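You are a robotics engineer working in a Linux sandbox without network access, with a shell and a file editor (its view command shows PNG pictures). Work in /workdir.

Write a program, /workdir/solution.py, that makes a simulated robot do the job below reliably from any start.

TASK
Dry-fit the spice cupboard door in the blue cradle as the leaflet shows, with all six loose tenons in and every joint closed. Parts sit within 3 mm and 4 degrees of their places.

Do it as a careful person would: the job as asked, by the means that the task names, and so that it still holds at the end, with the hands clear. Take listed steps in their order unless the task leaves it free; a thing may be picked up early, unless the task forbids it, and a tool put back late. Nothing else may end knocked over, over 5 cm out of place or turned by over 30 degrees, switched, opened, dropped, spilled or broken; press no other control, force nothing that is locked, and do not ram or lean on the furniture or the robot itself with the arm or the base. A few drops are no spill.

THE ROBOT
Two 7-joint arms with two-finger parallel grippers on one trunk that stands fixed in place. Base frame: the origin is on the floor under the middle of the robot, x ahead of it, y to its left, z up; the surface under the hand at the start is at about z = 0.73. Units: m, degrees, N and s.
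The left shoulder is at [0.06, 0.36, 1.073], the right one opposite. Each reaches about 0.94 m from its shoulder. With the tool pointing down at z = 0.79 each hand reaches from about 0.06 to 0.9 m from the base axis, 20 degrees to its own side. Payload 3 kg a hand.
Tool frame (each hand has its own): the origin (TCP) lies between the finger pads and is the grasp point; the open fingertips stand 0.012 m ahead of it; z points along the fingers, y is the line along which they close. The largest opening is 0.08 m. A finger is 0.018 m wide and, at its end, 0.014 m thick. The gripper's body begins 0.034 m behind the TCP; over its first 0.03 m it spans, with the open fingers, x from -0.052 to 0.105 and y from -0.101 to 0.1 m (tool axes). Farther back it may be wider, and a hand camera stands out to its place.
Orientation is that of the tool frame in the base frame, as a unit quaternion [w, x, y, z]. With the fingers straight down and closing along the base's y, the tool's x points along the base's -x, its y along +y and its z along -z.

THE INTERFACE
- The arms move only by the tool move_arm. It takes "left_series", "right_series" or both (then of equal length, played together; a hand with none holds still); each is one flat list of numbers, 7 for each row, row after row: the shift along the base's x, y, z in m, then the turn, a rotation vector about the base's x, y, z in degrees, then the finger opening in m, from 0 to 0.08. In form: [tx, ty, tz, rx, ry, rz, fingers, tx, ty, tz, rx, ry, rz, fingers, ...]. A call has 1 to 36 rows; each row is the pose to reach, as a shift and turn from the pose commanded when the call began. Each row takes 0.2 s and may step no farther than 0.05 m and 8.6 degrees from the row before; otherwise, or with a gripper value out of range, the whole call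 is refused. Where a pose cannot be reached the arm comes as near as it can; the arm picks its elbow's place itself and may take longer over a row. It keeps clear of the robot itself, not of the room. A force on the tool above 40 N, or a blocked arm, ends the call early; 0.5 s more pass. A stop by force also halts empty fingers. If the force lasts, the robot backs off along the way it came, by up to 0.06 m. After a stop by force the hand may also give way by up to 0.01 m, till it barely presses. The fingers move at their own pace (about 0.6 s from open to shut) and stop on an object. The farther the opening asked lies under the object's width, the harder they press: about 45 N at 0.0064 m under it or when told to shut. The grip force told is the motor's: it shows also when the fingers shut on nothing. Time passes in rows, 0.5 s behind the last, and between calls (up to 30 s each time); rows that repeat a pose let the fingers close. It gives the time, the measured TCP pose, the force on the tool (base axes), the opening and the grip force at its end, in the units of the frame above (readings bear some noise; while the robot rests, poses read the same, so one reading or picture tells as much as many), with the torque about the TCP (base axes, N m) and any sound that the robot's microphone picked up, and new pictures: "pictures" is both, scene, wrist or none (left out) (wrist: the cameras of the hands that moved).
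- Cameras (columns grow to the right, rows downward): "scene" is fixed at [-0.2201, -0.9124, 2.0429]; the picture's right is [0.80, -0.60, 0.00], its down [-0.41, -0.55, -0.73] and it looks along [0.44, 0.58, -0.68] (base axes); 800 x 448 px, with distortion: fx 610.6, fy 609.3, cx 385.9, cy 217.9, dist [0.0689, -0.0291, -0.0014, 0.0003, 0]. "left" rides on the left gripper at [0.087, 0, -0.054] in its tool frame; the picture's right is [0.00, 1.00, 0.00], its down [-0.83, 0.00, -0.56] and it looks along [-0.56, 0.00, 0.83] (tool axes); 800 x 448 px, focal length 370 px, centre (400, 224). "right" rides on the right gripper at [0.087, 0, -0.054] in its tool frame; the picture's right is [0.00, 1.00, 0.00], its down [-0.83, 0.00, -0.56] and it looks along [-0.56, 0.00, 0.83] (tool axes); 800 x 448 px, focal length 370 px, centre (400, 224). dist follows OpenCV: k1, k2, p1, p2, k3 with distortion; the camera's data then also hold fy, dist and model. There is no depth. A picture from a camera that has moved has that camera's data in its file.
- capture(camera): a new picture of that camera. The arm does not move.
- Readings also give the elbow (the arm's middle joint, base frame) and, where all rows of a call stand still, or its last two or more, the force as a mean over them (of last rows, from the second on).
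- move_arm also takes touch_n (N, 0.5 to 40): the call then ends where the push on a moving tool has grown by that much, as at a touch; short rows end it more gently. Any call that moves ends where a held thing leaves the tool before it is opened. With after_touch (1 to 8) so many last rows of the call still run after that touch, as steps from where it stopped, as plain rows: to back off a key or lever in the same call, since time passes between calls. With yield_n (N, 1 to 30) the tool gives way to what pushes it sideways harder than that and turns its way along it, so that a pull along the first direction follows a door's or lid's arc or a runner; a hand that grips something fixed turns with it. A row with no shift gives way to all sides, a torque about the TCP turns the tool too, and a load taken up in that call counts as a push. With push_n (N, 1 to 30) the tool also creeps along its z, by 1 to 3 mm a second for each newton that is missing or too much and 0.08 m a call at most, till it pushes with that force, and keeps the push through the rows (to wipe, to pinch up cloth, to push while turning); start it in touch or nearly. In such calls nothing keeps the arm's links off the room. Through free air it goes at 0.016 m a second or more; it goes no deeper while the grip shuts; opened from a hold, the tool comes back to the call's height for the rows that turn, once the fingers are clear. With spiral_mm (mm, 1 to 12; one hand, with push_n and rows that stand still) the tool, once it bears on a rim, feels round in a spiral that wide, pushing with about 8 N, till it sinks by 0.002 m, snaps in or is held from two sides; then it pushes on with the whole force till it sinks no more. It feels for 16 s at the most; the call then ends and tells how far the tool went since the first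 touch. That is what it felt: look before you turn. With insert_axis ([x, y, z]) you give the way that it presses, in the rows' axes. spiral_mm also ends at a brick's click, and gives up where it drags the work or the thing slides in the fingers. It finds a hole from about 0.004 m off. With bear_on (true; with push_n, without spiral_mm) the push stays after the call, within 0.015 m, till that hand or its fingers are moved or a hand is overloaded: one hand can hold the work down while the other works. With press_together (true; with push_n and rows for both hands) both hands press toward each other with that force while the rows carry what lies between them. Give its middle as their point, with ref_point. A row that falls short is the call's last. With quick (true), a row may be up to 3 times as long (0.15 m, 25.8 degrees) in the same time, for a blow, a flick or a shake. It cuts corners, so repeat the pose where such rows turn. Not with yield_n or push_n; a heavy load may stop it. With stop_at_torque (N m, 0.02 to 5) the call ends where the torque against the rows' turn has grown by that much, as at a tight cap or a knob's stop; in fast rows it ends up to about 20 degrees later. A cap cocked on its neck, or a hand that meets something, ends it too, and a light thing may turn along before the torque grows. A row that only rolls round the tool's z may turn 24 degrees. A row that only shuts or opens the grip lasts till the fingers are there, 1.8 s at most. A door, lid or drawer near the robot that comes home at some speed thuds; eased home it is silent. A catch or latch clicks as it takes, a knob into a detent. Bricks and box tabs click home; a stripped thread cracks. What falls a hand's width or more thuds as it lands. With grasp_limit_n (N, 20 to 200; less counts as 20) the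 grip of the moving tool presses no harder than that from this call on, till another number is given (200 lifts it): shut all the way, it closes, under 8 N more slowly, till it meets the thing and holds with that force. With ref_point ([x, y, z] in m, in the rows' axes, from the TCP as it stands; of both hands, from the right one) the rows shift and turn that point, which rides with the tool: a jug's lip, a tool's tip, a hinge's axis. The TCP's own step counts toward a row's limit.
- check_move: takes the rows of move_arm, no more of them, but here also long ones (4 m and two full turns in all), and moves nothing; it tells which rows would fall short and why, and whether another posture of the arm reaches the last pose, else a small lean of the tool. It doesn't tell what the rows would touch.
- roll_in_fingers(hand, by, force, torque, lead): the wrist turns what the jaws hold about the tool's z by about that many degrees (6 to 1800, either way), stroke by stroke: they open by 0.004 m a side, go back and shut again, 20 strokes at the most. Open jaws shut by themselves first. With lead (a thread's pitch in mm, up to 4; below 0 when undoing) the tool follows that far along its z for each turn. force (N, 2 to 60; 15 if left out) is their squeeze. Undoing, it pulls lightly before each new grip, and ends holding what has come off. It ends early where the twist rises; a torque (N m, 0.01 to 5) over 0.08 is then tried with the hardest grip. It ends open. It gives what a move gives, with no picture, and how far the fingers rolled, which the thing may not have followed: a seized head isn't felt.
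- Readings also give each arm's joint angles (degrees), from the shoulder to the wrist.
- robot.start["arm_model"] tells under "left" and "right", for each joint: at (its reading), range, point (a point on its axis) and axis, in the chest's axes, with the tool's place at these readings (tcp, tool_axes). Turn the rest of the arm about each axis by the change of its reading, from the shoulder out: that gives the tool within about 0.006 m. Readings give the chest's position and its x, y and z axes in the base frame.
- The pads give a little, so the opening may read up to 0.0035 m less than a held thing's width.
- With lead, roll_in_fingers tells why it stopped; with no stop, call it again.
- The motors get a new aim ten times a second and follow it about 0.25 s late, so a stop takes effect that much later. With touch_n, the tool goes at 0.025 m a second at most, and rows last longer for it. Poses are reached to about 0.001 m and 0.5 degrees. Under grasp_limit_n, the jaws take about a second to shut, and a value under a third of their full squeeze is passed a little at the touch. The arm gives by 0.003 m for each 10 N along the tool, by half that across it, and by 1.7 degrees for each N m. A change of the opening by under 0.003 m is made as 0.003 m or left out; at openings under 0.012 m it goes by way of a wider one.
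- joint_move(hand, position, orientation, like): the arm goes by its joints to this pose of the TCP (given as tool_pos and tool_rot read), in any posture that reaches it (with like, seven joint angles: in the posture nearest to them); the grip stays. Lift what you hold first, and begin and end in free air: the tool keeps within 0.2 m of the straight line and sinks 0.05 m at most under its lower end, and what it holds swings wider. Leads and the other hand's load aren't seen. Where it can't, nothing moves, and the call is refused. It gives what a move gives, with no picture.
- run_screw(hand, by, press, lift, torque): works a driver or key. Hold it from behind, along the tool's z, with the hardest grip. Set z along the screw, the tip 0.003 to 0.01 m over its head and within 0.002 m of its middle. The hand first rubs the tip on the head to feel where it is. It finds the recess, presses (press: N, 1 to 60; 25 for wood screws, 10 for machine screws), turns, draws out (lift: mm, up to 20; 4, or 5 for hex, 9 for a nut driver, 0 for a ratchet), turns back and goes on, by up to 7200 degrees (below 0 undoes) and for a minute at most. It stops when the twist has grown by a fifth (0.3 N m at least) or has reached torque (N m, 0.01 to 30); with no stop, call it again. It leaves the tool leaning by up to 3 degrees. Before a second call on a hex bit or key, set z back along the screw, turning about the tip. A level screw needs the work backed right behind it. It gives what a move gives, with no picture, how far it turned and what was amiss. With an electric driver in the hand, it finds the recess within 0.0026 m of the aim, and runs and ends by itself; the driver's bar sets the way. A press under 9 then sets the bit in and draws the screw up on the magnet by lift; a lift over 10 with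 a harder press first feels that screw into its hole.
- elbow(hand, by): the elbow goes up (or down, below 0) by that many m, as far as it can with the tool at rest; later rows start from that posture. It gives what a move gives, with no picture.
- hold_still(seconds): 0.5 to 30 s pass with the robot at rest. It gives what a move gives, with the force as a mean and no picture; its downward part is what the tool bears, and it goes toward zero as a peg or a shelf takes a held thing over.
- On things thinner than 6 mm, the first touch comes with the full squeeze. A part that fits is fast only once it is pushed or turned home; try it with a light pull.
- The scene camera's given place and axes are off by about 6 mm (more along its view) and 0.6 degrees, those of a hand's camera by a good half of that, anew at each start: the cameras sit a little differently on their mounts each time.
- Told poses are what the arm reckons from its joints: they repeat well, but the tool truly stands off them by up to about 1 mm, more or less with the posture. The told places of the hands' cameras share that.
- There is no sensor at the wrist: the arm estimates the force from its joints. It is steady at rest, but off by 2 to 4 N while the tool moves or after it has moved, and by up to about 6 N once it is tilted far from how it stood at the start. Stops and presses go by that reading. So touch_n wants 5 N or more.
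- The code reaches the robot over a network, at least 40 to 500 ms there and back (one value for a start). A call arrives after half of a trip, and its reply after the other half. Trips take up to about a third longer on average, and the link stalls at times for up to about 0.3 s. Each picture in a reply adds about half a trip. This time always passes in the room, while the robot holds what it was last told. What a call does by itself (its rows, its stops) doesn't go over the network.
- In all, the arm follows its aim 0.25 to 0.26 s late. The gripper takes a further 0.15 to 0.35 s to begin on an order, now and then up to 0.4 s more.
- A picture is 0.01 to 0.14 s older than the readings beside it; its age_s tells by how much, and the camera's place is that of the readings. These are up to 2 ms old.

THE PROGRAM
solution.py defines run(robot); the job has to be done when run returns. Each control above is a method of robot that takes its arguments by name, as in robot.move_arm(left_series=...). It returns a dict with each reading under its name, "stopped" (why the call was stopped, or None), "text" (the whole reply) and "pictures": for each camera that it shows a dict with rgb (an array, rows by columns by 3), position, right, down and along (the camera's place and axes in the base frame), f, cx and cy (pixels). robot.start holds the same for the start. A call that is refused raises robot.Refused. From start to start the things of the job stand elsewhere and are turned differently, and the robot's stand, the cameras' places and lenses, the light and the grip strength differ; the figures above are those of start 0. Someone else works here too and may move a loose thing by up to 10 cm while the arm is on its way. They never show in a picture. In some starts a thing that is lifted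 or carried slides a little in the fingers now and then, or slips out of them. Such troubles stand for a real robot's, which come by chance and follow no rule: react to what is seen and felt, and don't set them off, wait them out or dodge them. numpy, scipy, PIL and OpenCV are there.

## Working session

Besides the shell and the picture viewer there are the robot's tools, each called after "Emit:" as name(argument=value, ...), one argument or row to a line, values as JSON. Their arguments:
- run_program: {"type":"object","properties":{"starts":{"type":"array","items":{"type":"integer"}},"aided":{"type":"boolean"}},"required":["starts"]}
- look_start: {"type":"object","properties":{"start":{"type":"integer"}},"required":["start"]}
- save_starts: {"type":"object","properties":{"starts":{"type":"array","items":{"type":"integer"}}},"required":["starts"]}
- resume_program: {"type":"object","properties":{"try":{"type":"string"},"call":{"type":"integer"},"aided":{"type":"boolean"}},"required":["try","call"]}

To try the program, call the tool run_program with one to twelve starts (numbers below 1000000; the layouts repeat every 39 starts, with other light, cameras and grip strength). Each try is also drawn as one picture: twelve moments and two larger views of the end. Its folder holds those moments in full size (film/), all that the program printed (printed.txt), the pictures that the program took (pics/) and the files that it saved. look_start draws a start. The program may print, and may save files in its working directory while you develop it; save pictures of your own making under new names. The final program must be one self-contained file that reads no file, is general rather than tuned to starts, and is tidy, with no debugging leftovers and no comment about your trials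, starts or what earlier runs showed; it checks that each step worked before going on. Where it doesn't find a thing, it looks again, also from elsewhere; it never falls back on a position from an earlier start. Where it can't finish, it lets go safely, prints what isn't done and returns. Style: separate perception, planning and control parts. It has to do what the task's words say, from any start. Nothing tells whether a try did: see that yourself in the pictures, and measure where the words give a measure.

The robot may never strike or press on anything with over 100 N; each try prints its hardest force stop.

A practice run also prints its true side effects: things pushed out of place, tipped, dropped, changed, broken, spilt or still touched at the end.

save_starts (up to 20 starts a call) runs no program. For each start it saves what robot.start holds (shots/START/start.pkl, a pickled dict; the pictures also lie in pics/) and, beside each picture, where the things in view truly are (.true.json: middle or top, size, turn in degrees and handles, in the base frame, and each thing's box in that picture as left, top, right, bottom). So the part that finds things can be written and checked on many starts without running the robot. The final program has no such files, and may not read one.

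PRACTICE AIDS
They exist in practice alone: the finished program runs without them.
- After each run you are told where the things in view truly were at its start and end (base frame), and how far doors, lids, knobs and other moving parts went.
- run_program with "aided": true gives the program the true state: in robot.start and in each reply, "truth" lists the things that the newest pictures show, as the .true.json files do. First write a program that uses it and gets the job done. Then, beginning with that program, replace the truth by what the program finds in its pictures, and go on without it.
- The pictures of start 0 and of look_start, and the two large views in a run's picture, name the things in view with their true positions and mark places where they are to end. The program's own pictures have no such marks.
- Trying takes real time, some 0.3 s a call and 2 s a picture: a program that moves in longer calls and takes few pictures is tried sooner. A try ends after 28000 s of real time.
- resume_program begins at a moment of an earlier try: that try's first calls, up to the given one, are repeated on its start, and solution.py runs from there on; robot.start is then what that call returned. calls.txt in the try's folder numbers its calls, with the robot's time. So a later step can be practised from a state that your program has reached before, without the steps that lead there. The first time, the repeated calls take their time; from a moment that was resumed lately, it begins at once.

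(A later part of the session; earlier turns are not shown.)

Emit:
run_program(
  starts=[337,338,339,340,341,342,343,344,345,346,347,348],
)

```text
start 337: the program ran to its end; ended at 1062 s after 511 calls; force stops 0; side effects: none; picture: runs/041_start337/film.png
truly, at the start (base frame, m): grooved stile middle [0.545, 0.01, 0.765], turned -90.0 degrees; grooved stile middle [0.615, 0.01, 0.765], turned -90.0 degrees; end rail middle [0.515, 0.315, 0.801], turned 22.0 degrees; twin groove rail middle [0.84, 0.13, 0.801], turned -112.0 degrees; end rail middle [0.829, 0.211, 0.801], turned -159.0 degrees; painted door panel middle [0.722, -0.28, 0.812], turned -90.0 degrees; painted door panel middle [0.782, -0.28, 0.812], turned -90.0 degrees; loose tenon middle [0.555, -0.235, 0.763], turned -90.0 degrees; loose tenon middle [0.555, -0.282, 0.763], turned -90.0 degrees; loose tenon middle [0.555, -0.329, 0.763], turned -90.0 degrees; loose tenon middle [0.61, -0.235, 0.763], turned -90.0 degrees; loose tenon middle [0.61, -0.282, 0.763], turned -90.0 degrees; loose tenon middle [0.61, -0.329, 0.763], turned -90.0 degrees; door kit board middle [0.675, 0.01, 0.75], turned -90.0 degrees; door cradle middle [0.735, 0.01, 0.757], turned -90.0 degrees
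truly, at the end (base frame, m): grooved stile middle [0.735, 0.01, 0.773], turned -90.0 degrees; grooved stile middle [0.735, 0.01, 0.943], turned -90.0 degrees; end rail middle [0.735, -0.131, 0.858], turned 90.0 degrees; twin groove rail middle [0.735, 0.01, 0.858], turned -90.0 degrees; end rail middle [0.735, 0.151, 0.858], turned -91.0 degrees; painted door panel middle [0.735, 0.078, 0.857], turned -90.0 degrees; painted door panel middle [0.735, -0.06, 0.857], turned -90.0 degrees
truly, parts that move: way bar (green end pushed in: it drives in; red: o slides from -5 (shut) to 5 (open) mm: 5 at the start, 5 to 5 on the way, 5 at the end; electric cross screwdriver shaft turns from 0 (shut) to 360 (open) degrees: 0 at the start, 0 to 0 on the way, 0 at the end
Trying anew: the left arm was stopped: stopped in row 4 (left hand): the held thing left the tool; the commanded pose is now the measured one.
Trying anew: the right arm was stopped: stopped in row 5 (right hand): the held thing left the tool; the commanded pose is now the measured one.
The door is dry-fitted in the cradle.

start 338: the program ran to its end; ended at 1299 s after 579 calls; force stops 1, the hardest at 46 N; side effects: none; picture: runs/041_start338/film.png
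truly, at the start (base frame, m): grooved stile middle [0.495, 0.16, 0.765], turned -90.0 degrees; grooved stile middle [0.565, 0.16, 0.765], turned -90.0 degrees; end rail middle [0.577, 0.498, 0.801], turned -45.0 degrees; twin groove rail middle [0.48, 0.445, 0.801], turned -60.0 degrees; end rail middle [0.542, 0.364, 0.801], turned 160.0 degrees; painted door panel middle [0.675, -0.13, 0.812], turned -90.0 degrees; painted door panel middle [0.735, -0.13, 0.812], turned -90.0 degrees; loose tenon middle [0.505, -0.085, 0.763], turned -90.0 degrees; loose tenon middle [0.505, -0.132, 0.763], turned -90.0 degrees; loose tenon middle [0.505, -0.179, 0.763], turned -90.0 degrees; loose tenon middle [0.56, -0.085, 0.763], turned -90.0 degrees; loose tenon middle [0.56, -0.132, 0.763], turned -90.0 degrees; loose tenon middle [0.56, -0.179, 0.763], turned -90.0 degrees; electric cross screwdriver middle [0.879, -0.067, 0.889], turned -90.0 degrees; cross screwdriver middle [0.88, -0.151, 0.831], turned -90.0 degrees; way bar (green end pushed in: it drives in; red: o middle [0.874, -0.067, 0.838], slid to 0.005 (shut -0.005, open 0.005)
truly, at the end (base frame, m): grooved stile middle [0.685, 0.161, 0.773], turned -90.0 degrees; grooved stile middle [0.565, 0.16, 0.765], turned -90.0 degrees; end rail middle [0.686, 0.301, 0.858], turned -90.0 degrees; twin groove rail middle [0.771, 0.087, 0.749], turned 2.0 degrees; end rail middle [0.689, -0.069, 0.796], turned -90.0 degrees; painted door panel middle [0.685, 0.233, 0.857], turned 90.0 degrees; painted door panel middle [0.792, 0.095, 0.762], turned -89.0 degrees; loose tenon middle [0.686, 0.16, 0.796], turned -89.0 degrees; loose tenon middle [0.685, 0.019, 0.795], turned -90.0 degrees; loose tenon middle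 [0.56, -0.085, 0.763], turned -90.0 degrees; loose tenon middle [0.56, -0.132, 0.763], turned -90.0 degrees; loose tenon middle [0.56, -0.179, 0.763], turned -90.0 degrees
truly, parts that move: way bar (green end pushed in: it drives in; red: o slides from -5 (shut) to 5 (open) mm: 5 at the start, 5 to 5 on the way, 5 at the end; electric cross screwdriver shaft turns from 0 (shut) to 360 (open) degrees: 0 at the start, 0 to 0 on the way, 0 at the end
Trying anew: the left panel stands too high.
Trying anew: the right arm was stopped: stopped in row 3 (right hand): the force on the tool passed its limit at 46 N (the readings are from after the stop); the commanded pose is now the measured one.
Trying anew: the right hand has met something.
Trying anew: the right hand has met something.
Trying anew: the right hand has met something.
Trying anew: the right hand has met something.
Trying anew: the panel isn't where it was put.
Trying anew: the right panel isn't in its place.
Trying anew: the right panel isn't in its place.
Trying anew: the fingers didn't close on the panel.
Not done: the right panel keeps going wrong; the right panel isn't fitted; the upper left tenon isn't fitted; the upper middle tenon isn't fitted; the upper right tenon isn't fitted; the top stile isn't fitted.

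start 339: the program ran to its end; ended at 1083 s after 575 calls; force stops 0; side effects: none; picture: runs/041_start339/film.png
truly, at the start (base frame, m): grooved stile middle [0.545, -0.04, 0.765], turned -90.0 degrees; grooved stile middle [0.615, -0.04, 0.765], turned -90.0 degrees; end rail middle [0.772, 0.263, 0.801], turned 54.0 degrees; twin groove rail middle [0.728, 0.329, 0.801], turned 58.0 degrees; end rail middle [0.824, 0.21, 0.801], turned -178.0 degrees; painted door panel middle [0.722, -0.33, 0.812], turned -90.0 degrees; painted door panel middle [0.782, -0.33, 0.812], turned -90.0 degrees; loose tenon middle [0.555, -0.285, 0.763], turned -90.0 degrees; loose tenon middle [0.555, -0.332, 0.763], turned -90.0 degrees; loose tenon middle [0.555, -0.379, 0.763], turned -90.0 degrees; loose tenon middle [0.61, -0.285, 0.763], turned -90.0 degrees; loose tenon middle [0.61, -0.332, 0.763], turned -90.0 degrees; loose tenon middle [0.61, -0.379, 0.763], turned -90.0 degrees; door kit board middle [0.675, -0.04, 0.75], turned -90.0 degrees
truly, at the end (base frame, m): grooved stile middle [0.735, -0.04, 0.773], turned -90.0 degrees; grooved stile middle [0.735, -0.04, 0.943], turned -90.0 degrees; end rail middle [0.736, -0.181, 0.858], turned 90.0 degrees; twin groove rail middle [0.735, -0.04, 0.858], turned 91.0 degrees; end rail middle [0.735, 0.101, 0.858], turned -90.0 degrees; painted door panel middle [0.735, 0.031, 0.857], turned -90.0 degrees; painted door panel middle [0.736, -0.11, 0.857], turned -90.0 degrees
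truly, parts that move: way bar (green end pushed in: it drives in; red: o slides from -5 (shut) to 5 (open) mm: 5 at the start, 5 to 5 on the way, 5 at the end; electric cross screwdriver shaft turns from 0 (shut) to 360 (open) degrees: 0 at the start, 0 to 0 on the way, 0 at the end
Trying anew: the right arm was stopped: stopped in row 11 (right hand): the held thing left the tool; the commanded pose is now the measured one.
Trying anew: the left arm was stopped: stopped in row 24 (left hand): the held thing left the tool; the commanded pose is now the measured one.
The door is dry-fitted in the cradle.

start 340: the program ran to its end; ended at 760 s after 431 calls; force stops 0; side effects: none; picture: runs/041_start340/film.png
truly, at the start (base frame, m): grooved stile middle [0.322, 0.1, 0.752], turned 90.0 degrees; grooved stile middle [0.465, 0.11, 0.765], turned -90.0 degrees; end rail middle [0.628, 0.425, 0.801], turned 26.0 degrees; twin groove rail middle [0.683, 0.296, 0.801], turned -174.0 degrees; end rail middle [0.391, 0.413, 0.801], turned 97.0 degrees; painted door panel middle [0.572, -0.18, 0.812], turned -90.0 degrees; painted door panel middle [0.632, -0.18, 0.812], turned -90.0 degrees; loose tenon middle [0.405, -0.135, 0.763], turned -90.0 degrees; loose tenon middle [0.405, -0.182, 0.763], turned -90.0 degrees; loose tenon middle [0.405, -0.229, 0.763], turned -90.0 degrees; loose tenon middle [0.46, -0.135, 0.763], turned -90.0 degrees; loose tenon middle [0.46, -0.182, 0.763], turned -90.0 degrees; loose tenon middle [0.46, -0.229, 0.763], turned -90.0 degrees; door leaflet middle [0.83, 0.201, 0.863], turned -90.0 degrees; electric cross screwdriver middle [0.779, -0.117, 0.889], turned -90.0 degrees; cross screwdriver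 middle [0.78, -0.201, 0.831], turned -90.0 degrees
truly, at the end (base frame, m): grooved stile middle [0.585, 0.111, 0.773], turned 90.0 degrees; grooved stile middle [0.585, 0.111, 0.943], turned -90.0 degrees; end rail middle [0.586, 0.252, 0.858], turned -91.0 degrees; twin groove rail middle [0.586, 0.111, 0.858], turned 91.0 degrees; end rail middle [0.585, -0.03, 0.858], turned 90.0 degrees; painted door panel middle [0.585, 0.18, 0.857], turned -90.0 degrees; painted door panel middle [0.585, 0.04, 0.857], turned -90.0 degrees
truly, parts that move: way bar (green end pushed in: it drives in; red: o slides from -5 (shut) to 5 (open) mm: 5 at the start, 5 to 5 on the way, 5 at the end; electric cross screwdriver shaft turns from 0 (shut) to 360 (open) degrees: 0 at the start, 0 to 0 on the way, 0 at the end
The door is dry-fitted in the cradle.

start 341: the program ran to its end; ended at 829 s after 481 calls; force stops 0; side effects: none; picture: runs/041_start341/film.png
truly, at the start (base frame, m): grooved stile middle [0.545, 0.11, 0.765], turned -90.0 degrees; grooved stile middle [0.615, 0.11, 0.765], turned -90.0 degrees; end rail middle [0.67, 0.447, 0.801], turned -98.0 degrees; twin groove rail middle [0.503, 0.357, 0.801], turned -109.0 degrees; end rail middle [0.843, 0.269, 0.801], turned -19.0 degrees; painted door panel middle [0.722, -0.18, 0.812], turned -90.0 degrees; painted door panel middle [0.782, -0.18, 0.812], turned -90.0 degrees; loose tenon middle [0.555, -0.135, 0.763], turned -90.0 degrees; loose tenon middle [0.555, -0.182, 0.763], turned -90.0 degrees; loose tenon middle [0.555, -0.229, 0.763], turned -90.0 degrees; loose tenon middle [0.61, -0.135, 0.763], turned -90.0 degrees; loose tenon middle [0.61, -0.182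, 0.763], turned -90.0 degrees; loose tenon middle [0.61, -0.229, 0.763], turned -90.0 degrees; door kit board middle [0.675, 0.11, 0.75], turned -90.0 degrees; door cradle middle [0.735, 0.11, 0.757], turned -90.0 degrees
truly, at the end (base frame, m): grooved stile middle [0.735, 0.11, 0.773], turned -90.0 degrees; grooved stile middle [0.735, 0.11, 0.943], turned -90.0 degrees; end rail middle [0.735, -0.032, 0.858], turned 90.0 degrees; twin groove rail middle [0.735, 0.11, 0.858], turned -90.0 degrees; end rail middle [0.735, 0.25, 0.858], turned -90.0 degrees; painted door panel middle [0.735, 0.18, 0.857], turned -90.0 degrees; painted door panel middle [0.735, 0.041, 0.857], turned -90.0 degrees
truly, parts that move: way bar (green end pushed in: it drives in; red: o slides from -5 (shut) to 5 (open) mm: 5 at the start, 5 to 5 on the way, 5 at the end
The door is dry-fitted in the cradle.

start 342: the program ran to its end; ended at 919 s after 435 calls; force stops 0; side effects: none; picture: runs/041_start342/film.png
truly, at the start (base frame, m): grooved stile middle [0.495, 0.16, 0.765], turned -90.0 degrees; grooved stile middle [0.565, 0.16, 0.765], turned -90.0 degrees; end rail middle [0.496, 0.516, 0.801], turned 111.0 degrees; twin groove rail middle [0.621, 0.518, 0.801], turned -168.0 degrees; end rail middle [0.808, 0.22, 0.801], turned 161.0 degrees; painted door panel middle [0.672, -0.13, 0.812], turned -90.0 degrees; painted door panel middle [0.732, -0.13, 0.812], turned -90.0 degrees; loose tenon middle [0.505, -0.085, 0.763], turned -90.0 degrees; loose tenon middle [0.505, -0.132, 0.763], turned -90.0 degrees; loose tenon middle [0.505, -0.179, 0.763], turned -90.0 degrees; loose tenon middle [0.56, -0.085, 0.763], turned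 -90.0 degrees; loose tenon middle [0.56, -0.132, 0.763], turned -90.0 degrees; loose tenon middle [0.56, -0.179, 0.763], turned -90.0 degrees; door kit board middle [0.625, 0.16, 0.75], turned -90.0 degrees; electric cross screwdriver middle [0.879, -0.067, 0.889], turned -90.0 degrees; door cradle middle [0.685, 0.16, 0.757], turned -90.0 degrees
truly, at the end (base frame, m): grooved stile middle [0.685, 0.159, 0.773], turned -90.0 degrees; grooved stile middle [0.685, 0.158, 0.943], turned -90.0 degrees; end rail middle [0.685, 0.3, 0.858], turned -90.0 degrees; twin groove rail middle [0.685, 0.159, 0.858], turned 90.0 degrees; end rail middle [0.685, 0.018, 0.858], turned 90.0 degrees; painted door panel middle [0.685, 0.229, 0.857], turned -90.0 degrees; painted door panel middle [0.685, 0.089, 0.857], turned -90.0 degrees
truly, parts that move: way bar (green end pushed in: it drives in; red: o slides from -5 (shut) to 5 (open) mm: 5 at the start, 5 to 5 on the way, 5 at the end; electric cross screwdriver shaft turns from 0 (shut) to 360 (open) degrees: 0 at the start, 0 to 0 on the way, 0 at the end
The door is dry-fitted in the cradle.

start 343: the program ran to its end; ended at 919 s after 479 calls; force stops 0; side effects: none; picture: runs/041_start343/film.png
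truly, at the start (base frame, m): grooved stile middle [0.545, 0.11, 0.765], turned -90.0 degrees; grooved stile middle [0.615, 0.11, 0.765], turned -90.0 degrees; end rail middle [0.775, 0.37, 0.801], turned -16.0 degrees; twin groove rail middle [0.848, 0.245, 0.801], turned -109.0 degrees; end rail middle [0.57, 0.466, 0.801], turned 124.0 degrees; painted door panel middle [0.722, -0.18, 0.812], turned -90.0 degrees; painted door panel middle [0.782, -0.18, 0.812], turned -90.0 degrees; loose tenon middle [0.555, -0.135, 0.763], turned -90.0 degrees; loose tenon middle [0.555, -0.182, 0.763], turned -90.0 degrees; loose tenon middle [0.555, -0.229, 0.763], turned -90.0 degrees; loose tenon middle [0.61, -0.135, 0.763], turned -90.0 degrees; loose tenon middle [0.61, -0.182, 0.763], turned -90.0 degrees; loose tenon middle [0.61, -0.229, 0.763], turned -90.0 degrees; cross screwdriver middle [0.93, -0.201, 0.831], turned -90.0 degrees; electric cross screwdriver middle [0.929, -0.117, 0.889], turned -90.0 degrees; way bar (green end pushed in: it drives in; red: o middle [0.924, -0.117, 0.838], slid to 0.005 (shut -0.005, open 0.005)
truly, at the end (base frame, m): grooved stile middle [0.735, 0.111, 0.773], turned -90.0 degrees; grooved stile middle [0.735, 0.111, 0.943], turned -90.0 degrees; end rail middle [0.735, 0.252, 0.858], turned -90.0 degrees; twin groove rail middle [0.736, 0.11, 0.858], turned -90.0 degrees; end rail middle [0.736, -0.03, 0.858], turned 90.0 degrees; painted door panel middle [0.735, 0.181, 0.857], turned -90.0 degrees; painted door panel middle [0.736, 0.039, 0.857], turned -90.0 degrees
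truly, parts that move: way bar (green end pushed in: it drives in; red: o slides from -5 (shut) to 5 (open) mm: 5 at the start, 5 to 5 on the way, 5 at the end; electric cross screwdriver shaft turns from 0 (shut) to 360 (open) degrees: 0 at the start, 0 to 0 on the way, 0 at the end
The door is dry-fitted in the cradle.

start 344: the program ran to its end; ended at 742 s after 422 calls; force stops 0; side effects: none; picture: runs/041_start344/film.png
truly, at the start (base frame, m): grooved stile middle [0.345, 0.16, 0.765], turned -90.0 degrees; grooved stile middle [0.415, 0.16, 0.765], turned -90.0 degrees; end rail middle [0.566, 0.419, 0.801], turned -62.0 degrees; twin groove rail middle [0.295, 0.235, 0.801], turned 131.0 degrees; end rail middle [0.302, 0.315, 0.801], turned 116.0 degrees; painted door panel middle [0.522, -0.13, 0.812], turned -90.0 degrees; painted door panel middle [0.582, -0.13, 0.812], turned -90.0 degrees; loose tenon middle [0.355, -0.085, 0.763], turned -90.0 degrees; loose tenon middle [0.355, -0.132, 0.763], turned -90.0 degrees; loose tenon middle [0.355, -0.179, 0.763], turned -90.0 degrees; loose tenon middle [0.41, -0.085, 0.763], turned -90.0 degrees; loose tenon middle [0.41, -0.132, 0.763], turned -90.0 degrees; loose tenon middle [0.41, -0.179, 0.763], turned -90.0 degrees; cross screwdriver middle [0.73, -0.151, 0.831], turned -90.0 degrees; electric cross screwdriver middle [0.729, -0.067, 0.889], turned -90.0 degrees; way bar (green end pushed in: it drives in; red: o middle [0.724, -0.067, 0.838], slid to 0.005 (shut -0.005, open 0.005)
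truly, at the end (base frame, m): grooved stile middle [0.535, 0.161, 0.773], turned -90.0 degrees; grooved stile middle [0.535, 0.16, 0.943], turned -90.0 degrees; end rail middle [0.535, 0.301, 0.858], turned -90.0 degrees; twin groove rail middle [0.535, 0.16, 0.858], turned 89.0 degrees; end rail middle [0.535, 0.02, 0.858], turned 89.0 degrees; painted door panel middle [0.535, 0.231, 0.857], turned -90.0 degrees; painted door panel middle [0.535, 0.09, 0.857], turned -90.0 degrees
truly, parts that move: way bar (green end pushed in: it drives in; red: o slides from -5 (shut) to 5 (open) mm: 5 at the start, 5 to 5 on the way, 5 at the end; electric cross screwdriver shaft turns from 0 (shut) to 360 (open) degrees: 0 at the start, 0 to 0 on the way, 0 at the end
The door is dry-fitted in the cradle.

start 345: the program ran to its end; ended at 872 s after 509 calls; force stops 0; side effects: none; picture: runs/041_start345/film.png
truly, at the start (base frame, m): grooved stile middle [0.545, 0.06, 0.765], turned -90.0 degrees; grooved stile middle [0.615, 0.06, 0.765], turned -90.0 degrees; end rail middle [0.816, 0.29, 0.801], turned 101.0 degrees; twin groove rail middle [0.532, 0.296, 0.801], turned -54.0 degrees; end rail middle [0.744, 0.423, 0.801], turned 43.0 degrees; painted door panel middle [0.722, -0.23, 0.812], turned -90.0 degrees; painted door panel middle [0.782, -0.23, 0.812], turned -90.0 degrees; loose tenon middle [0.555, -0.185, 0.763], turned -90.0 degrees; loose tenon middle [0.555, -0.232, 0.763], turned -90.0 degrees; loose tenon middle [0.555, -0.279, 0.763], turned -90.0 degrees; loose tenon middle [0.61, -0.185, 0.763], turned -90.0 degrees; loose tenon middle [0.61, -0.232, 0.763], turned -90.0 degrees; loose tenon middle [0.61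, -0.279, 0.763], turned -90.0 degrees; door cradle middle [0.735, 0.06, 0.757], turned -90.0 degrees; door kit board middle [0.675, 0.06, 0.75], turned -90.0 degrees; door leaflet middle [0.986, 0.21, 0.863], turned -91.0 degrees
truly, at the end (base frame, m): grooved stile middle [0.735, 0.06, 0.773], turned -90.0 degrees; grooved stile middle [0.735, 0.06, 0.943], turned -90.0 degrees; end rail middle [0.736, 0.201, 0.858], turned -90.0 degrees; twin groove rail middle [0.735, 0.059, 0.858], turned -90.0 degrees; end rail middle [0.736, -0.081, 0.858], turned 90.0 degrees; painted door panel middle [0.735, 0.133, 0.857], turned -90.0 degrees; painted door panel middle [0.735, -0.009, 0.857], turned -90.0 degrees
truly, parts that move: way bar (green end pushed in: it drives in; red: o slides from -5 (shut) to 5 (open) mm: 5 at the start, 5 to 5 on the way, 5 at the end; electric cross screwdriver shaft turns from 0 (shut) to 360 (open) degrees: 0 at the start, 0 to 0 on the way, 0 at the end
Trying anew: the tenon has jammed, and may have swung in the fingers.
Trying anew: the right arm was stopped: stopped in row 12 (right hand): the held thing left the tool; the commanded pose is now the measured one.
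The door is dry-fitted in the cradle.

start 346: the program ran to its end; ended at 1006 s after 527 calls; force stops 0; side effects: none; picture: runs/041_start346/film.png
truly, at the start (base frame, m): grooved stile middle [0.595, -0.04, 0.765], turned -90.0 degrees; grooved stile middle [0.665, -0.04, 0.765], turned -90.0 degrees; end rail middle [0.681, 0.159, 0.801], turned 0.0 degrees; twin groove rail middle [0.609, 0.325, 0.801], turned -49.0 degrees; end rail middle [0.709, 0.293, 0.801], turned 26.0 degrees; painted door panel middle [0.772, -0.33, 0.812], turned -90.0 degrees; painted door panel middle [0.832, -0.33, 0.812], turned -90.0 degrees; loose tenon middle [0.605, -0.285, 0.763], turned -90.0 degrees; loose tenon middle [0.605, -0.332, 0.763], turned -90.0 degrees; loose tenon middle [0.605, -0.379, 0.763], turned -90.0 degrees; loose tenon middle [0.66, -0.285, 0.763], turned -90.0 degrees; loose tenon middle [0.66, -0.332, 0.763], turned -90.0 degrees; loose tenon middle [0.66, -0.379, 0.763], turned -90.0 degrees; door kit board middle [0.725, -0.04, 0.75], turned -90.0 degrees; door cradle middle [0.785, -0.04, 0.757], turned -90.0 degrees
truly, at the end (base frame, m): grooved stile middle [0.785, -0.039, 0.773], turned -90.0 degrees; grooved stile middle [0.784, -0.039, 0.943], turned -90.0 degrees; end rail middle [0.785, -0.18, 0.858], turned 89.0 degrees; twin groove rail middle [0.785, -0.039, 0.858], turned 90.0 degrees; end rail middle [0.785, 0.102, 0.858], turned -90.0 degrees; painted door panel middle [0.785, 0.031, 0.857], turned -90.0 degrees; painted door panel middle [0.785, -0.109, 0.857], turned -90.0 degrees
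truly, parts that move: way bar (green end pushed in: it drives in; red: o slides from -5 (shut) to 5 (open) mm: 5 at the start, 5 to 5 on the way, 5 at the end; electric cross screwdriver shaft turns from 0 (shut) to 360 (open) degrees: 0 at the start, 0 to 0 on the way, 0 at the end
Trying anew: the right arm was stopped: stopped in row 6 (right hand): the held thing left the tool; the commanded pose is now the measured one.
The door is dry-fitted in the cradle.

start 347: the program ran to its end; ended at 898 s after 444 calls; force stops 0; side effects: none; picture: runs/041_start347/film.png
truly, at the start (base frame, m): grooved stile middle [0.495, 0.11, 0.765], turned -90.0 degrees; grooved stile middle [0.565, 0.11, 0.765], turned -90.0 degrees; end rail middle [0.739, 0.332, 0.801], turned -44.0 degrees; twin groove rail middle [0.484, 0.362, 0.801], turned 165.0 degrees; end rail middle [0.651, 0.457, 0.801], turned -74.0 degrees; painted door panel middle [0.672, -0.18, 0.812], turned -90.0 degrees; painted door panel middle [0.732, -0.18, 0.812], turned -90.0 degrees; loose tenon middle [0.505, -0.135, 0.763], turned -90.0 degrees; loose tenon middle [0.505, -0.182, 0.763], turned -90.0 degrees; loose tenon middle [0.505, -0.229, 0.763], turned -90.0 degrees; loose tenon middle [0.56, -0.135, 0.763], turned -90.0 degrees; loose tenon middle [0.56, -0.182, 0.763], turned -90.0 degrees; loose tenon middle [0.56, -0.229, 0.763], turned -90.0 degrees; door kit board middle [0.625, 0.11, 0.75], turned -90.0 degrees; door cradle middle [0.685, 0.11, 0.757], turned -90.0 degrees; cross screwdriver middle [0.88, -0.201, 0.831], turned -90.0 degrees
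truly, at the end (base frame, m): grooved stile middle [0.685, 0.11, 0.773], turned -90.0 degrees; grooved stile middle [0.685, 0.11, 0.943], turned -90.0 degrees; end rail middle [0.685, 0.251, 0.858], turned -90.0 degrees; twin groove rail middle [0.685, 0.11, 0.858], turned 90.0 degrees; end rail middle [0.685, -0.031, 0.858], turned 91.0 degrees; painted door panel middle [0.685, 0.181, 0.857], turned -90.0 degrees; painted door panel middle [0.685, 0.041, 0.857], turned -90.0 degrees
truly, parts that move: way bar (green end pushed in: it drives in; red: o slides from -5 (shut) to 5 (open) mm: 5 at the start, 5 to 5 on the way, 5 at the end; electric cross screwdriver shaft turns from 0 (shut) to 360 (open) degrees: 0 at the start, 0 to 0 on the way, 0 at the end
The door is dry-fitted in the cradle.

start 348: the program ran to its end; ended at 773 s after 424 calls; force stops 0; side effects: none; picture: runs/041_start348/film.png
truly, at the start (base frame, m): grooved stile middle [0.395, 0.11, 0.765], turned -90.0 degrees; grooved stile middle [0.465, 0.11, 0.765], turned -90.0 degrees; end rail middle [0.616, 0.452, 0.801], turned 46.0 degrees; twin groove rail middle [0.681, 0.208, 0.801], turned 58.0 degrees; end rail middle [0.46, 0.472, 0.801], turned -109.0 degrees; painted door panel middle [0.572, -0.18, 0.812], turned -90.0 degrees; painted door panel middle [0.632, -0.18, 0.812], turned -90.0 degrees; loose tenon middle [0.405, -0.135, 0.763], turned -90.0 degrees; loose tenon middle [0.405, -0.182, 0.763], turned -90.0 degrees; loose tenon middle [0.405, -0.229, 0.763], turned -90.0 degrees; loose tenon middle [0.46, -0.135, 0.763], turned -90.0 degrees; loose tenon middle [0.46, -0.182, 0.763], turned -90.0 degrees; loose tenon middle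 [0.46, -0.229, 0.763], turned -90.0 degrees; cross screwdriver middle [0.78, -0.201, 0.831], turned -90.0 degrees; door cradle middle [0.585, 0.11, 0.757], turned -90.0 degrees; door kit board middle [0.525, 0.11, 0.75], turned -90.0 degrees
truly, at the end (base frame, m): grooved stile middle [0.585, 0.111, 0.773], turned -90.0 degrees; grooved stile middle [0.586, 0.11, 0.943], turned -90.0 degrees; end rail middle [0.586, 0.251, 0.858], turned -91.0 degrees; twin groove rail middle [0.586, 0.11, 0.858], turned 90.0 degrees; end rail middle [0.585, -0.031, 0.858], turned 90.0 degrees; painted door panel middle [0.585, 0.181, 0.857], turned -90.0 degrees; painted door panel middle [0.585, 0.041, 0.857], turned -90.0 degrees
truly, parts that move: way bar (green end pushed in: it drives in; red: o slides from -5 (shut) to 5 (open) mm: 5 at the start, 5 to 5 on the way, 5 at the end; electric cross screwdriver shaft turns from 0 (shut) to 360 (open) degrees: 0 at the start, 0 to 0 on the way, 0 at the end
The door is dry-fitted in the cradle.
```

```bash
cd /workdir; cp solution.py dev/solution_041.py; mkdir -p dev/src_v8; cp src/*.py dev/src_v8/; cat src/*.py | diff -q - solution.py; ls runs/041_start338/film | tr '\n' ' '; echo; ls runs/041_start338/pics | grep png | sort -n | awk -F_ '$1>240' | sed 's/.png//; s/_right/r/; s/_left/l/' | tr '\n' ' '
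```

```text
00_0s.png 01_43s.png 02_106s.png 03_156s.png 04_223s.png 05_311s.png 06_432s.png 07_600s.png 08_830s.png 09_981s.png 10_1152s.png 11_1299s.png 
252l 254l 261l 263r 265l 266r 281l 283l 285l 287l 290l 292l 294l 296l 303l 305r 307l 308r 321l 327r 333r 335l 337r 338l 363r 365r 372r 375r 377r 379r 381r 383r 385r 388r 393r 395l 397r 398l 411r 419l 421l 423l 425l 427l 430l 432l 437l 439r 441l 442r 462l 464l 466l 468l 470l 473l 476l 481l 483r 485l 486r 505l 507l 509l 511l 513l 515l 519l 521l 523l 525l 527l 529l 532l 534l 536l 539l 541l 543l 546l 548l 550l 552l 554l 556l 561r 563r 565r 567r 569r 571r 574r 576r 578r 580r 583r 585r 590l 592l 594l 596l 598l 600l 602l 607l 614l 616l 619l 621l 623l 625l 627l 629l 632l 
```

View /workdir/runs/041_start338/film.png

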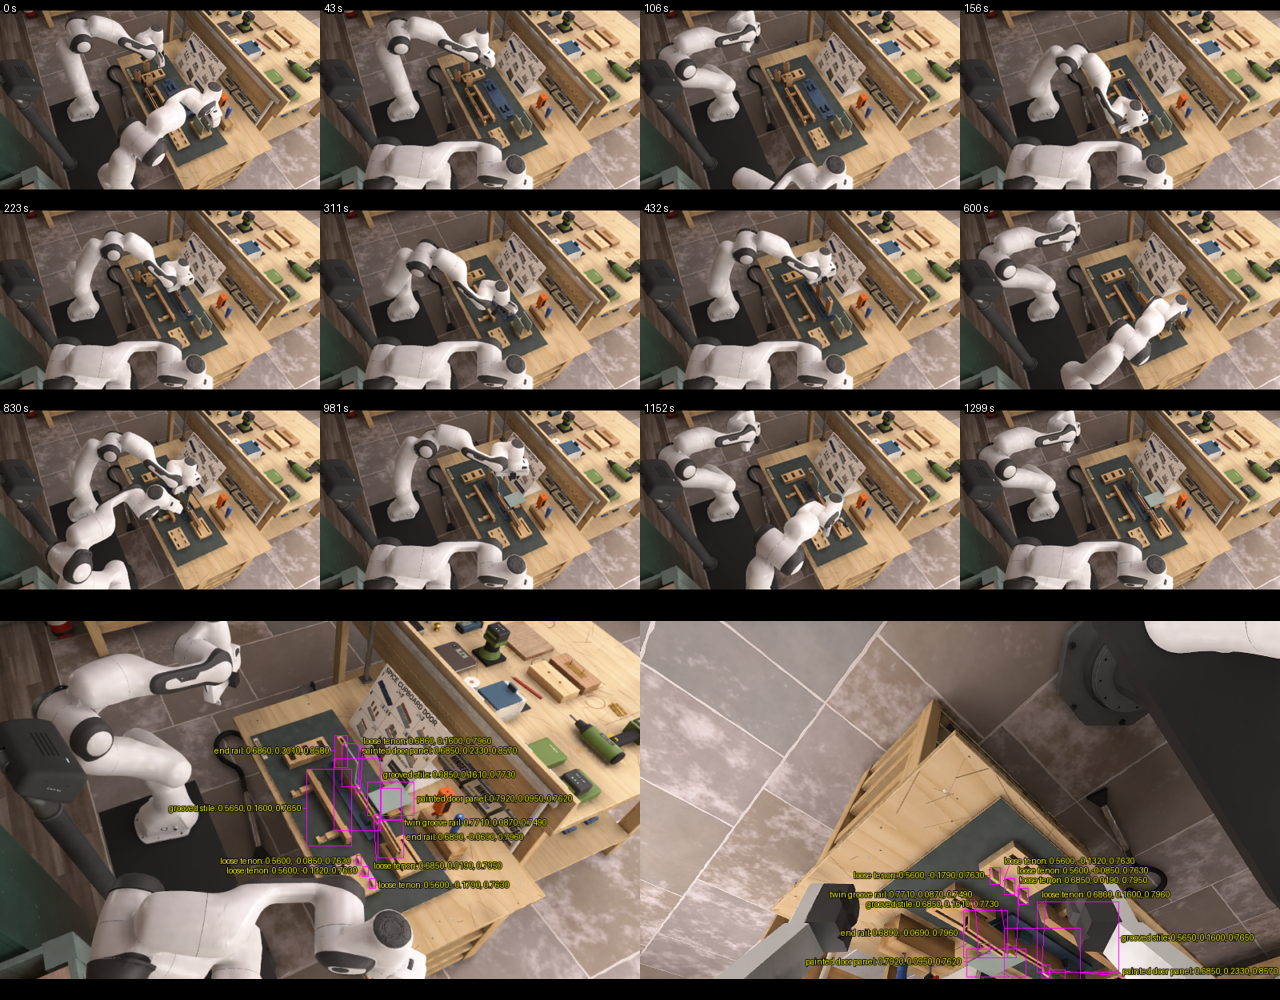

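```bash
cd /workdir; cat > dev/pm.py <<'EOF'
# pm.py RUN n n n ... : montage of wrist pictures, 3 across
import sys,glob,cv2,numpy as np
d=glob.glob('/workdir/runs/'+sys.argv[1]+'*')[0]; ims=[]
for n in sys.argv[2:]:
    f=glob.glob(f'{d}/pics/{int(n):03d}_*.png')[0]; im=cv2.resize(cv2.imread(f),(640,358),interpolation=cv2.INTER_AREA)
    cv2.putText(im,f.split('/')[-1][:-4],(5,20),0,0.7,(0,255,255),2); ims.append(im)
while len(ims)%3: ims.append(ims[0]*0)
cv2.imwrite('/workdir/v/t.png',np.vstack([np.hstack(ims[i:i+3]) for i in range(0,len(ims),3)]))
EOF
python3 dev/pm.py 041_start338 321 327 333 335 337 338 363 365 372 375 377 379
```

```text
(no output)
```

View /workdir/v/t.png

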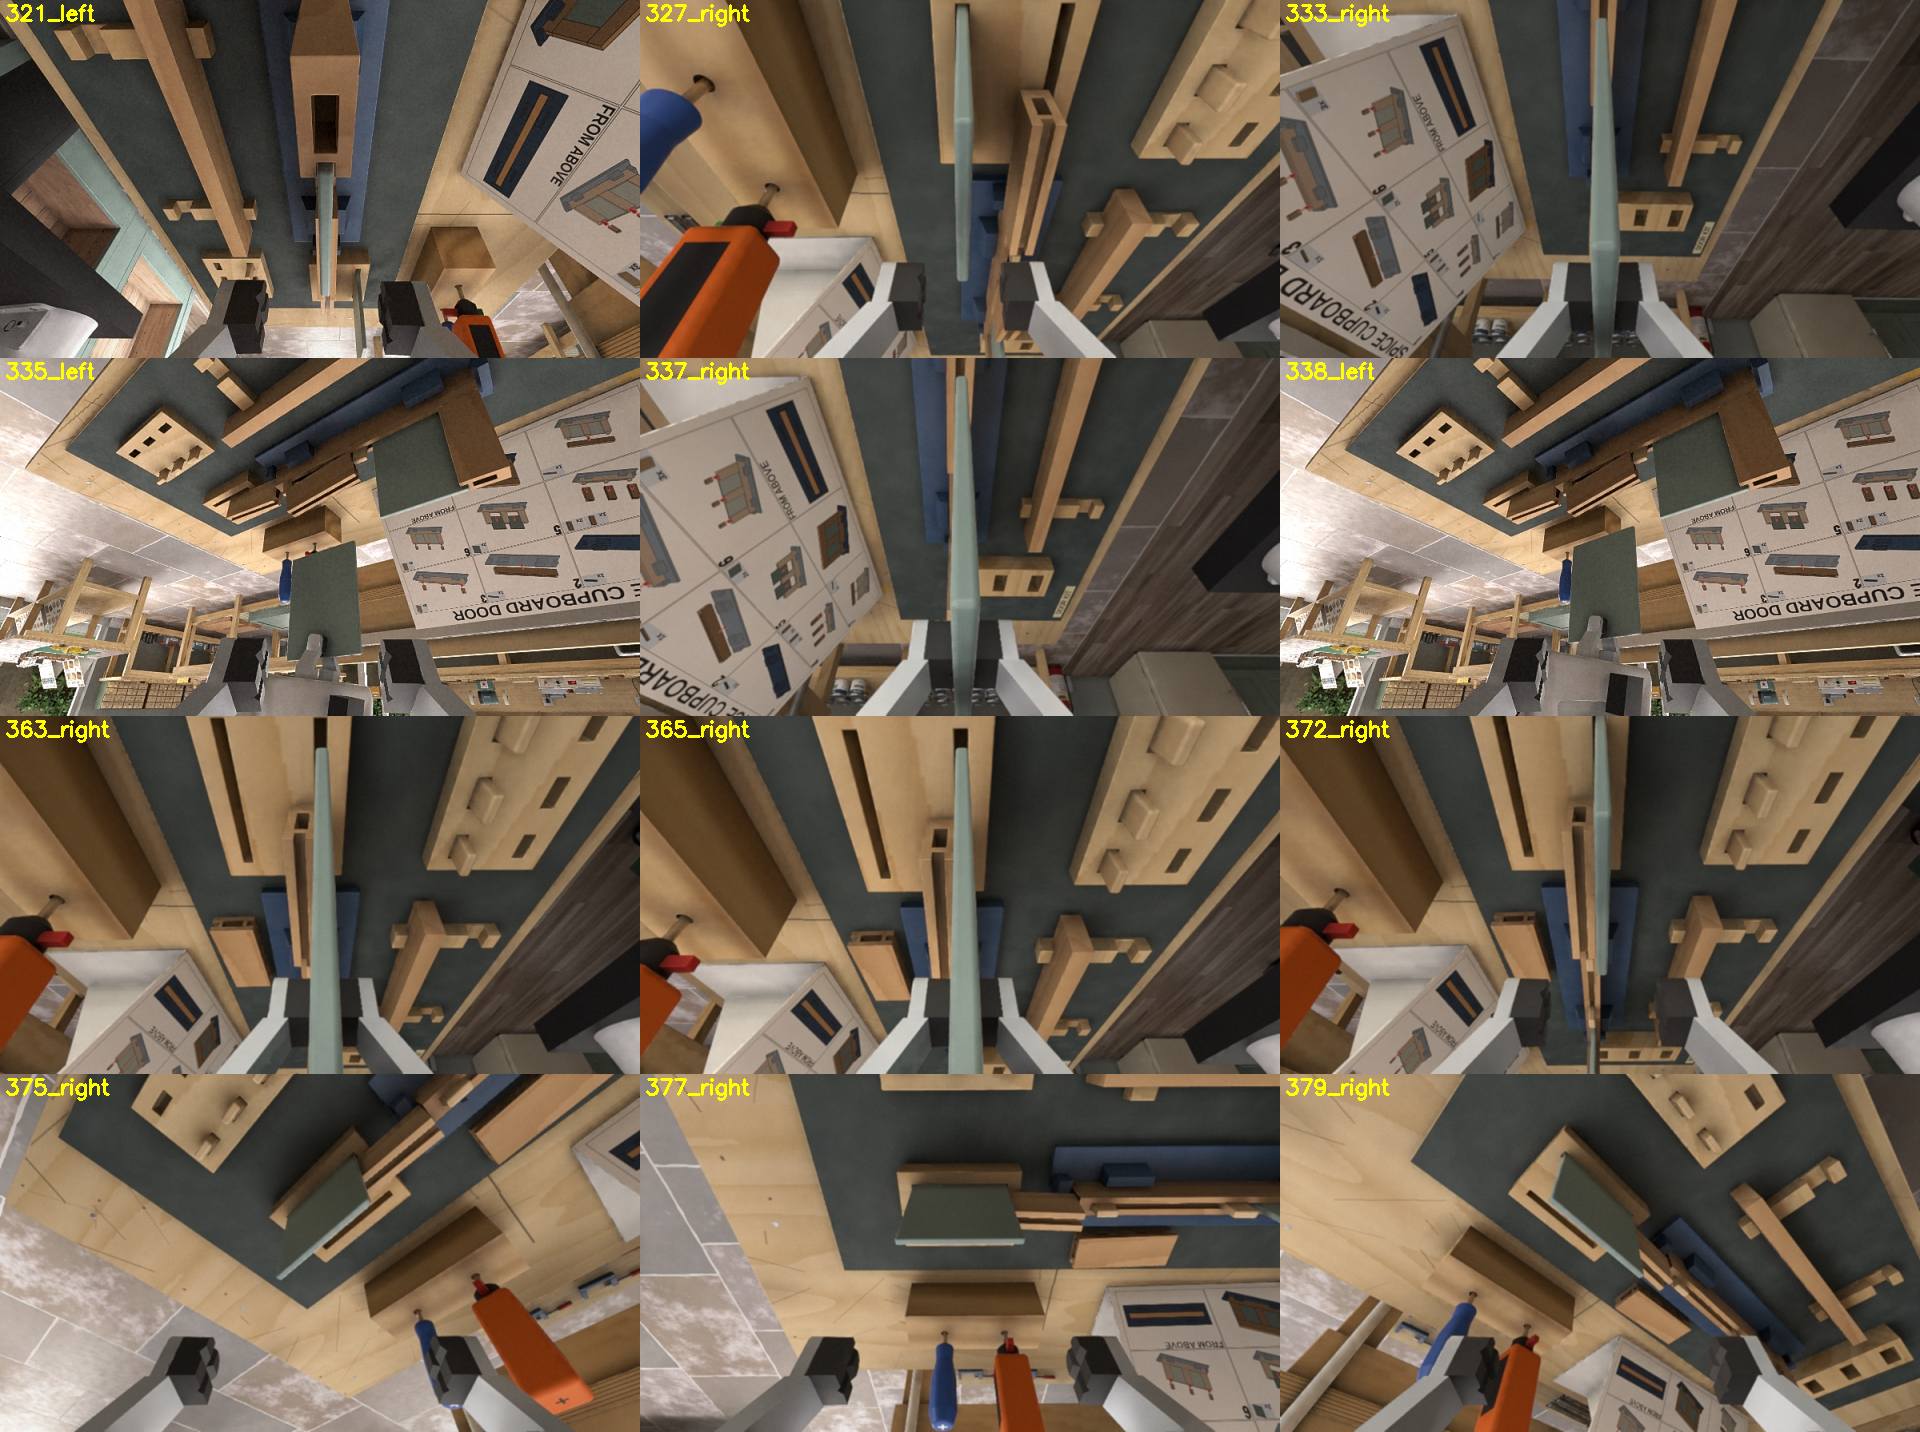

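```bash
cd /workdir; python3 dev/pm.py 041_start338 254 261 263 265 266 281 283 290 303 305 307 308; awk '$1>=222 && $1<=300 {printf "%s:%s%s ", $1,$2,($4=="joint_move"?"J":"")}' runs/041_start338/calls.txt
```

```text
222:454.5 223:457.9 224:458.9 225:463.6 226:464.5 227:467.3 228:468.3 229:469.6 230:472.4 231:475.2 232:476.8 233:477.8 234:478.9 235:480.5 236:481.9 237:483.3 238:485.1 239:486.1 240:489.7 241:490.7J 242:495.5 243:496.5 244:499.6 245:500.6 246:503.6 247:504.6 248:507.8 249:508.8 250:511.7 251:512.7 252:515.9 253:516.9 254:520.4 255:521.4 256:533.6 257:534.6 258:537.8 259:539.3 260:541.1 261:546.7 262:550.9 263:551.9 264:556.4 265:557.4 266:560.3 267:561.3 268:562.6 269:565.4 270:568.1 271:569.7 272:570.7 273:572.1 274:573.9 275:575.3 276:577.0 277:578.0 278:579.4 279:580.8 280:581.8 281:585.9 282:587.4J 283:591.1 284:592.1J 285:596.4 286:597.3 287:600.2 288:601.5 289:603.3 290:608.1 291:609.1 292:612.4 293:613.4 294:616.3 295:617.3 296:618.5 297:621.1 298:623.9 299:625.2 300:626.2 
```

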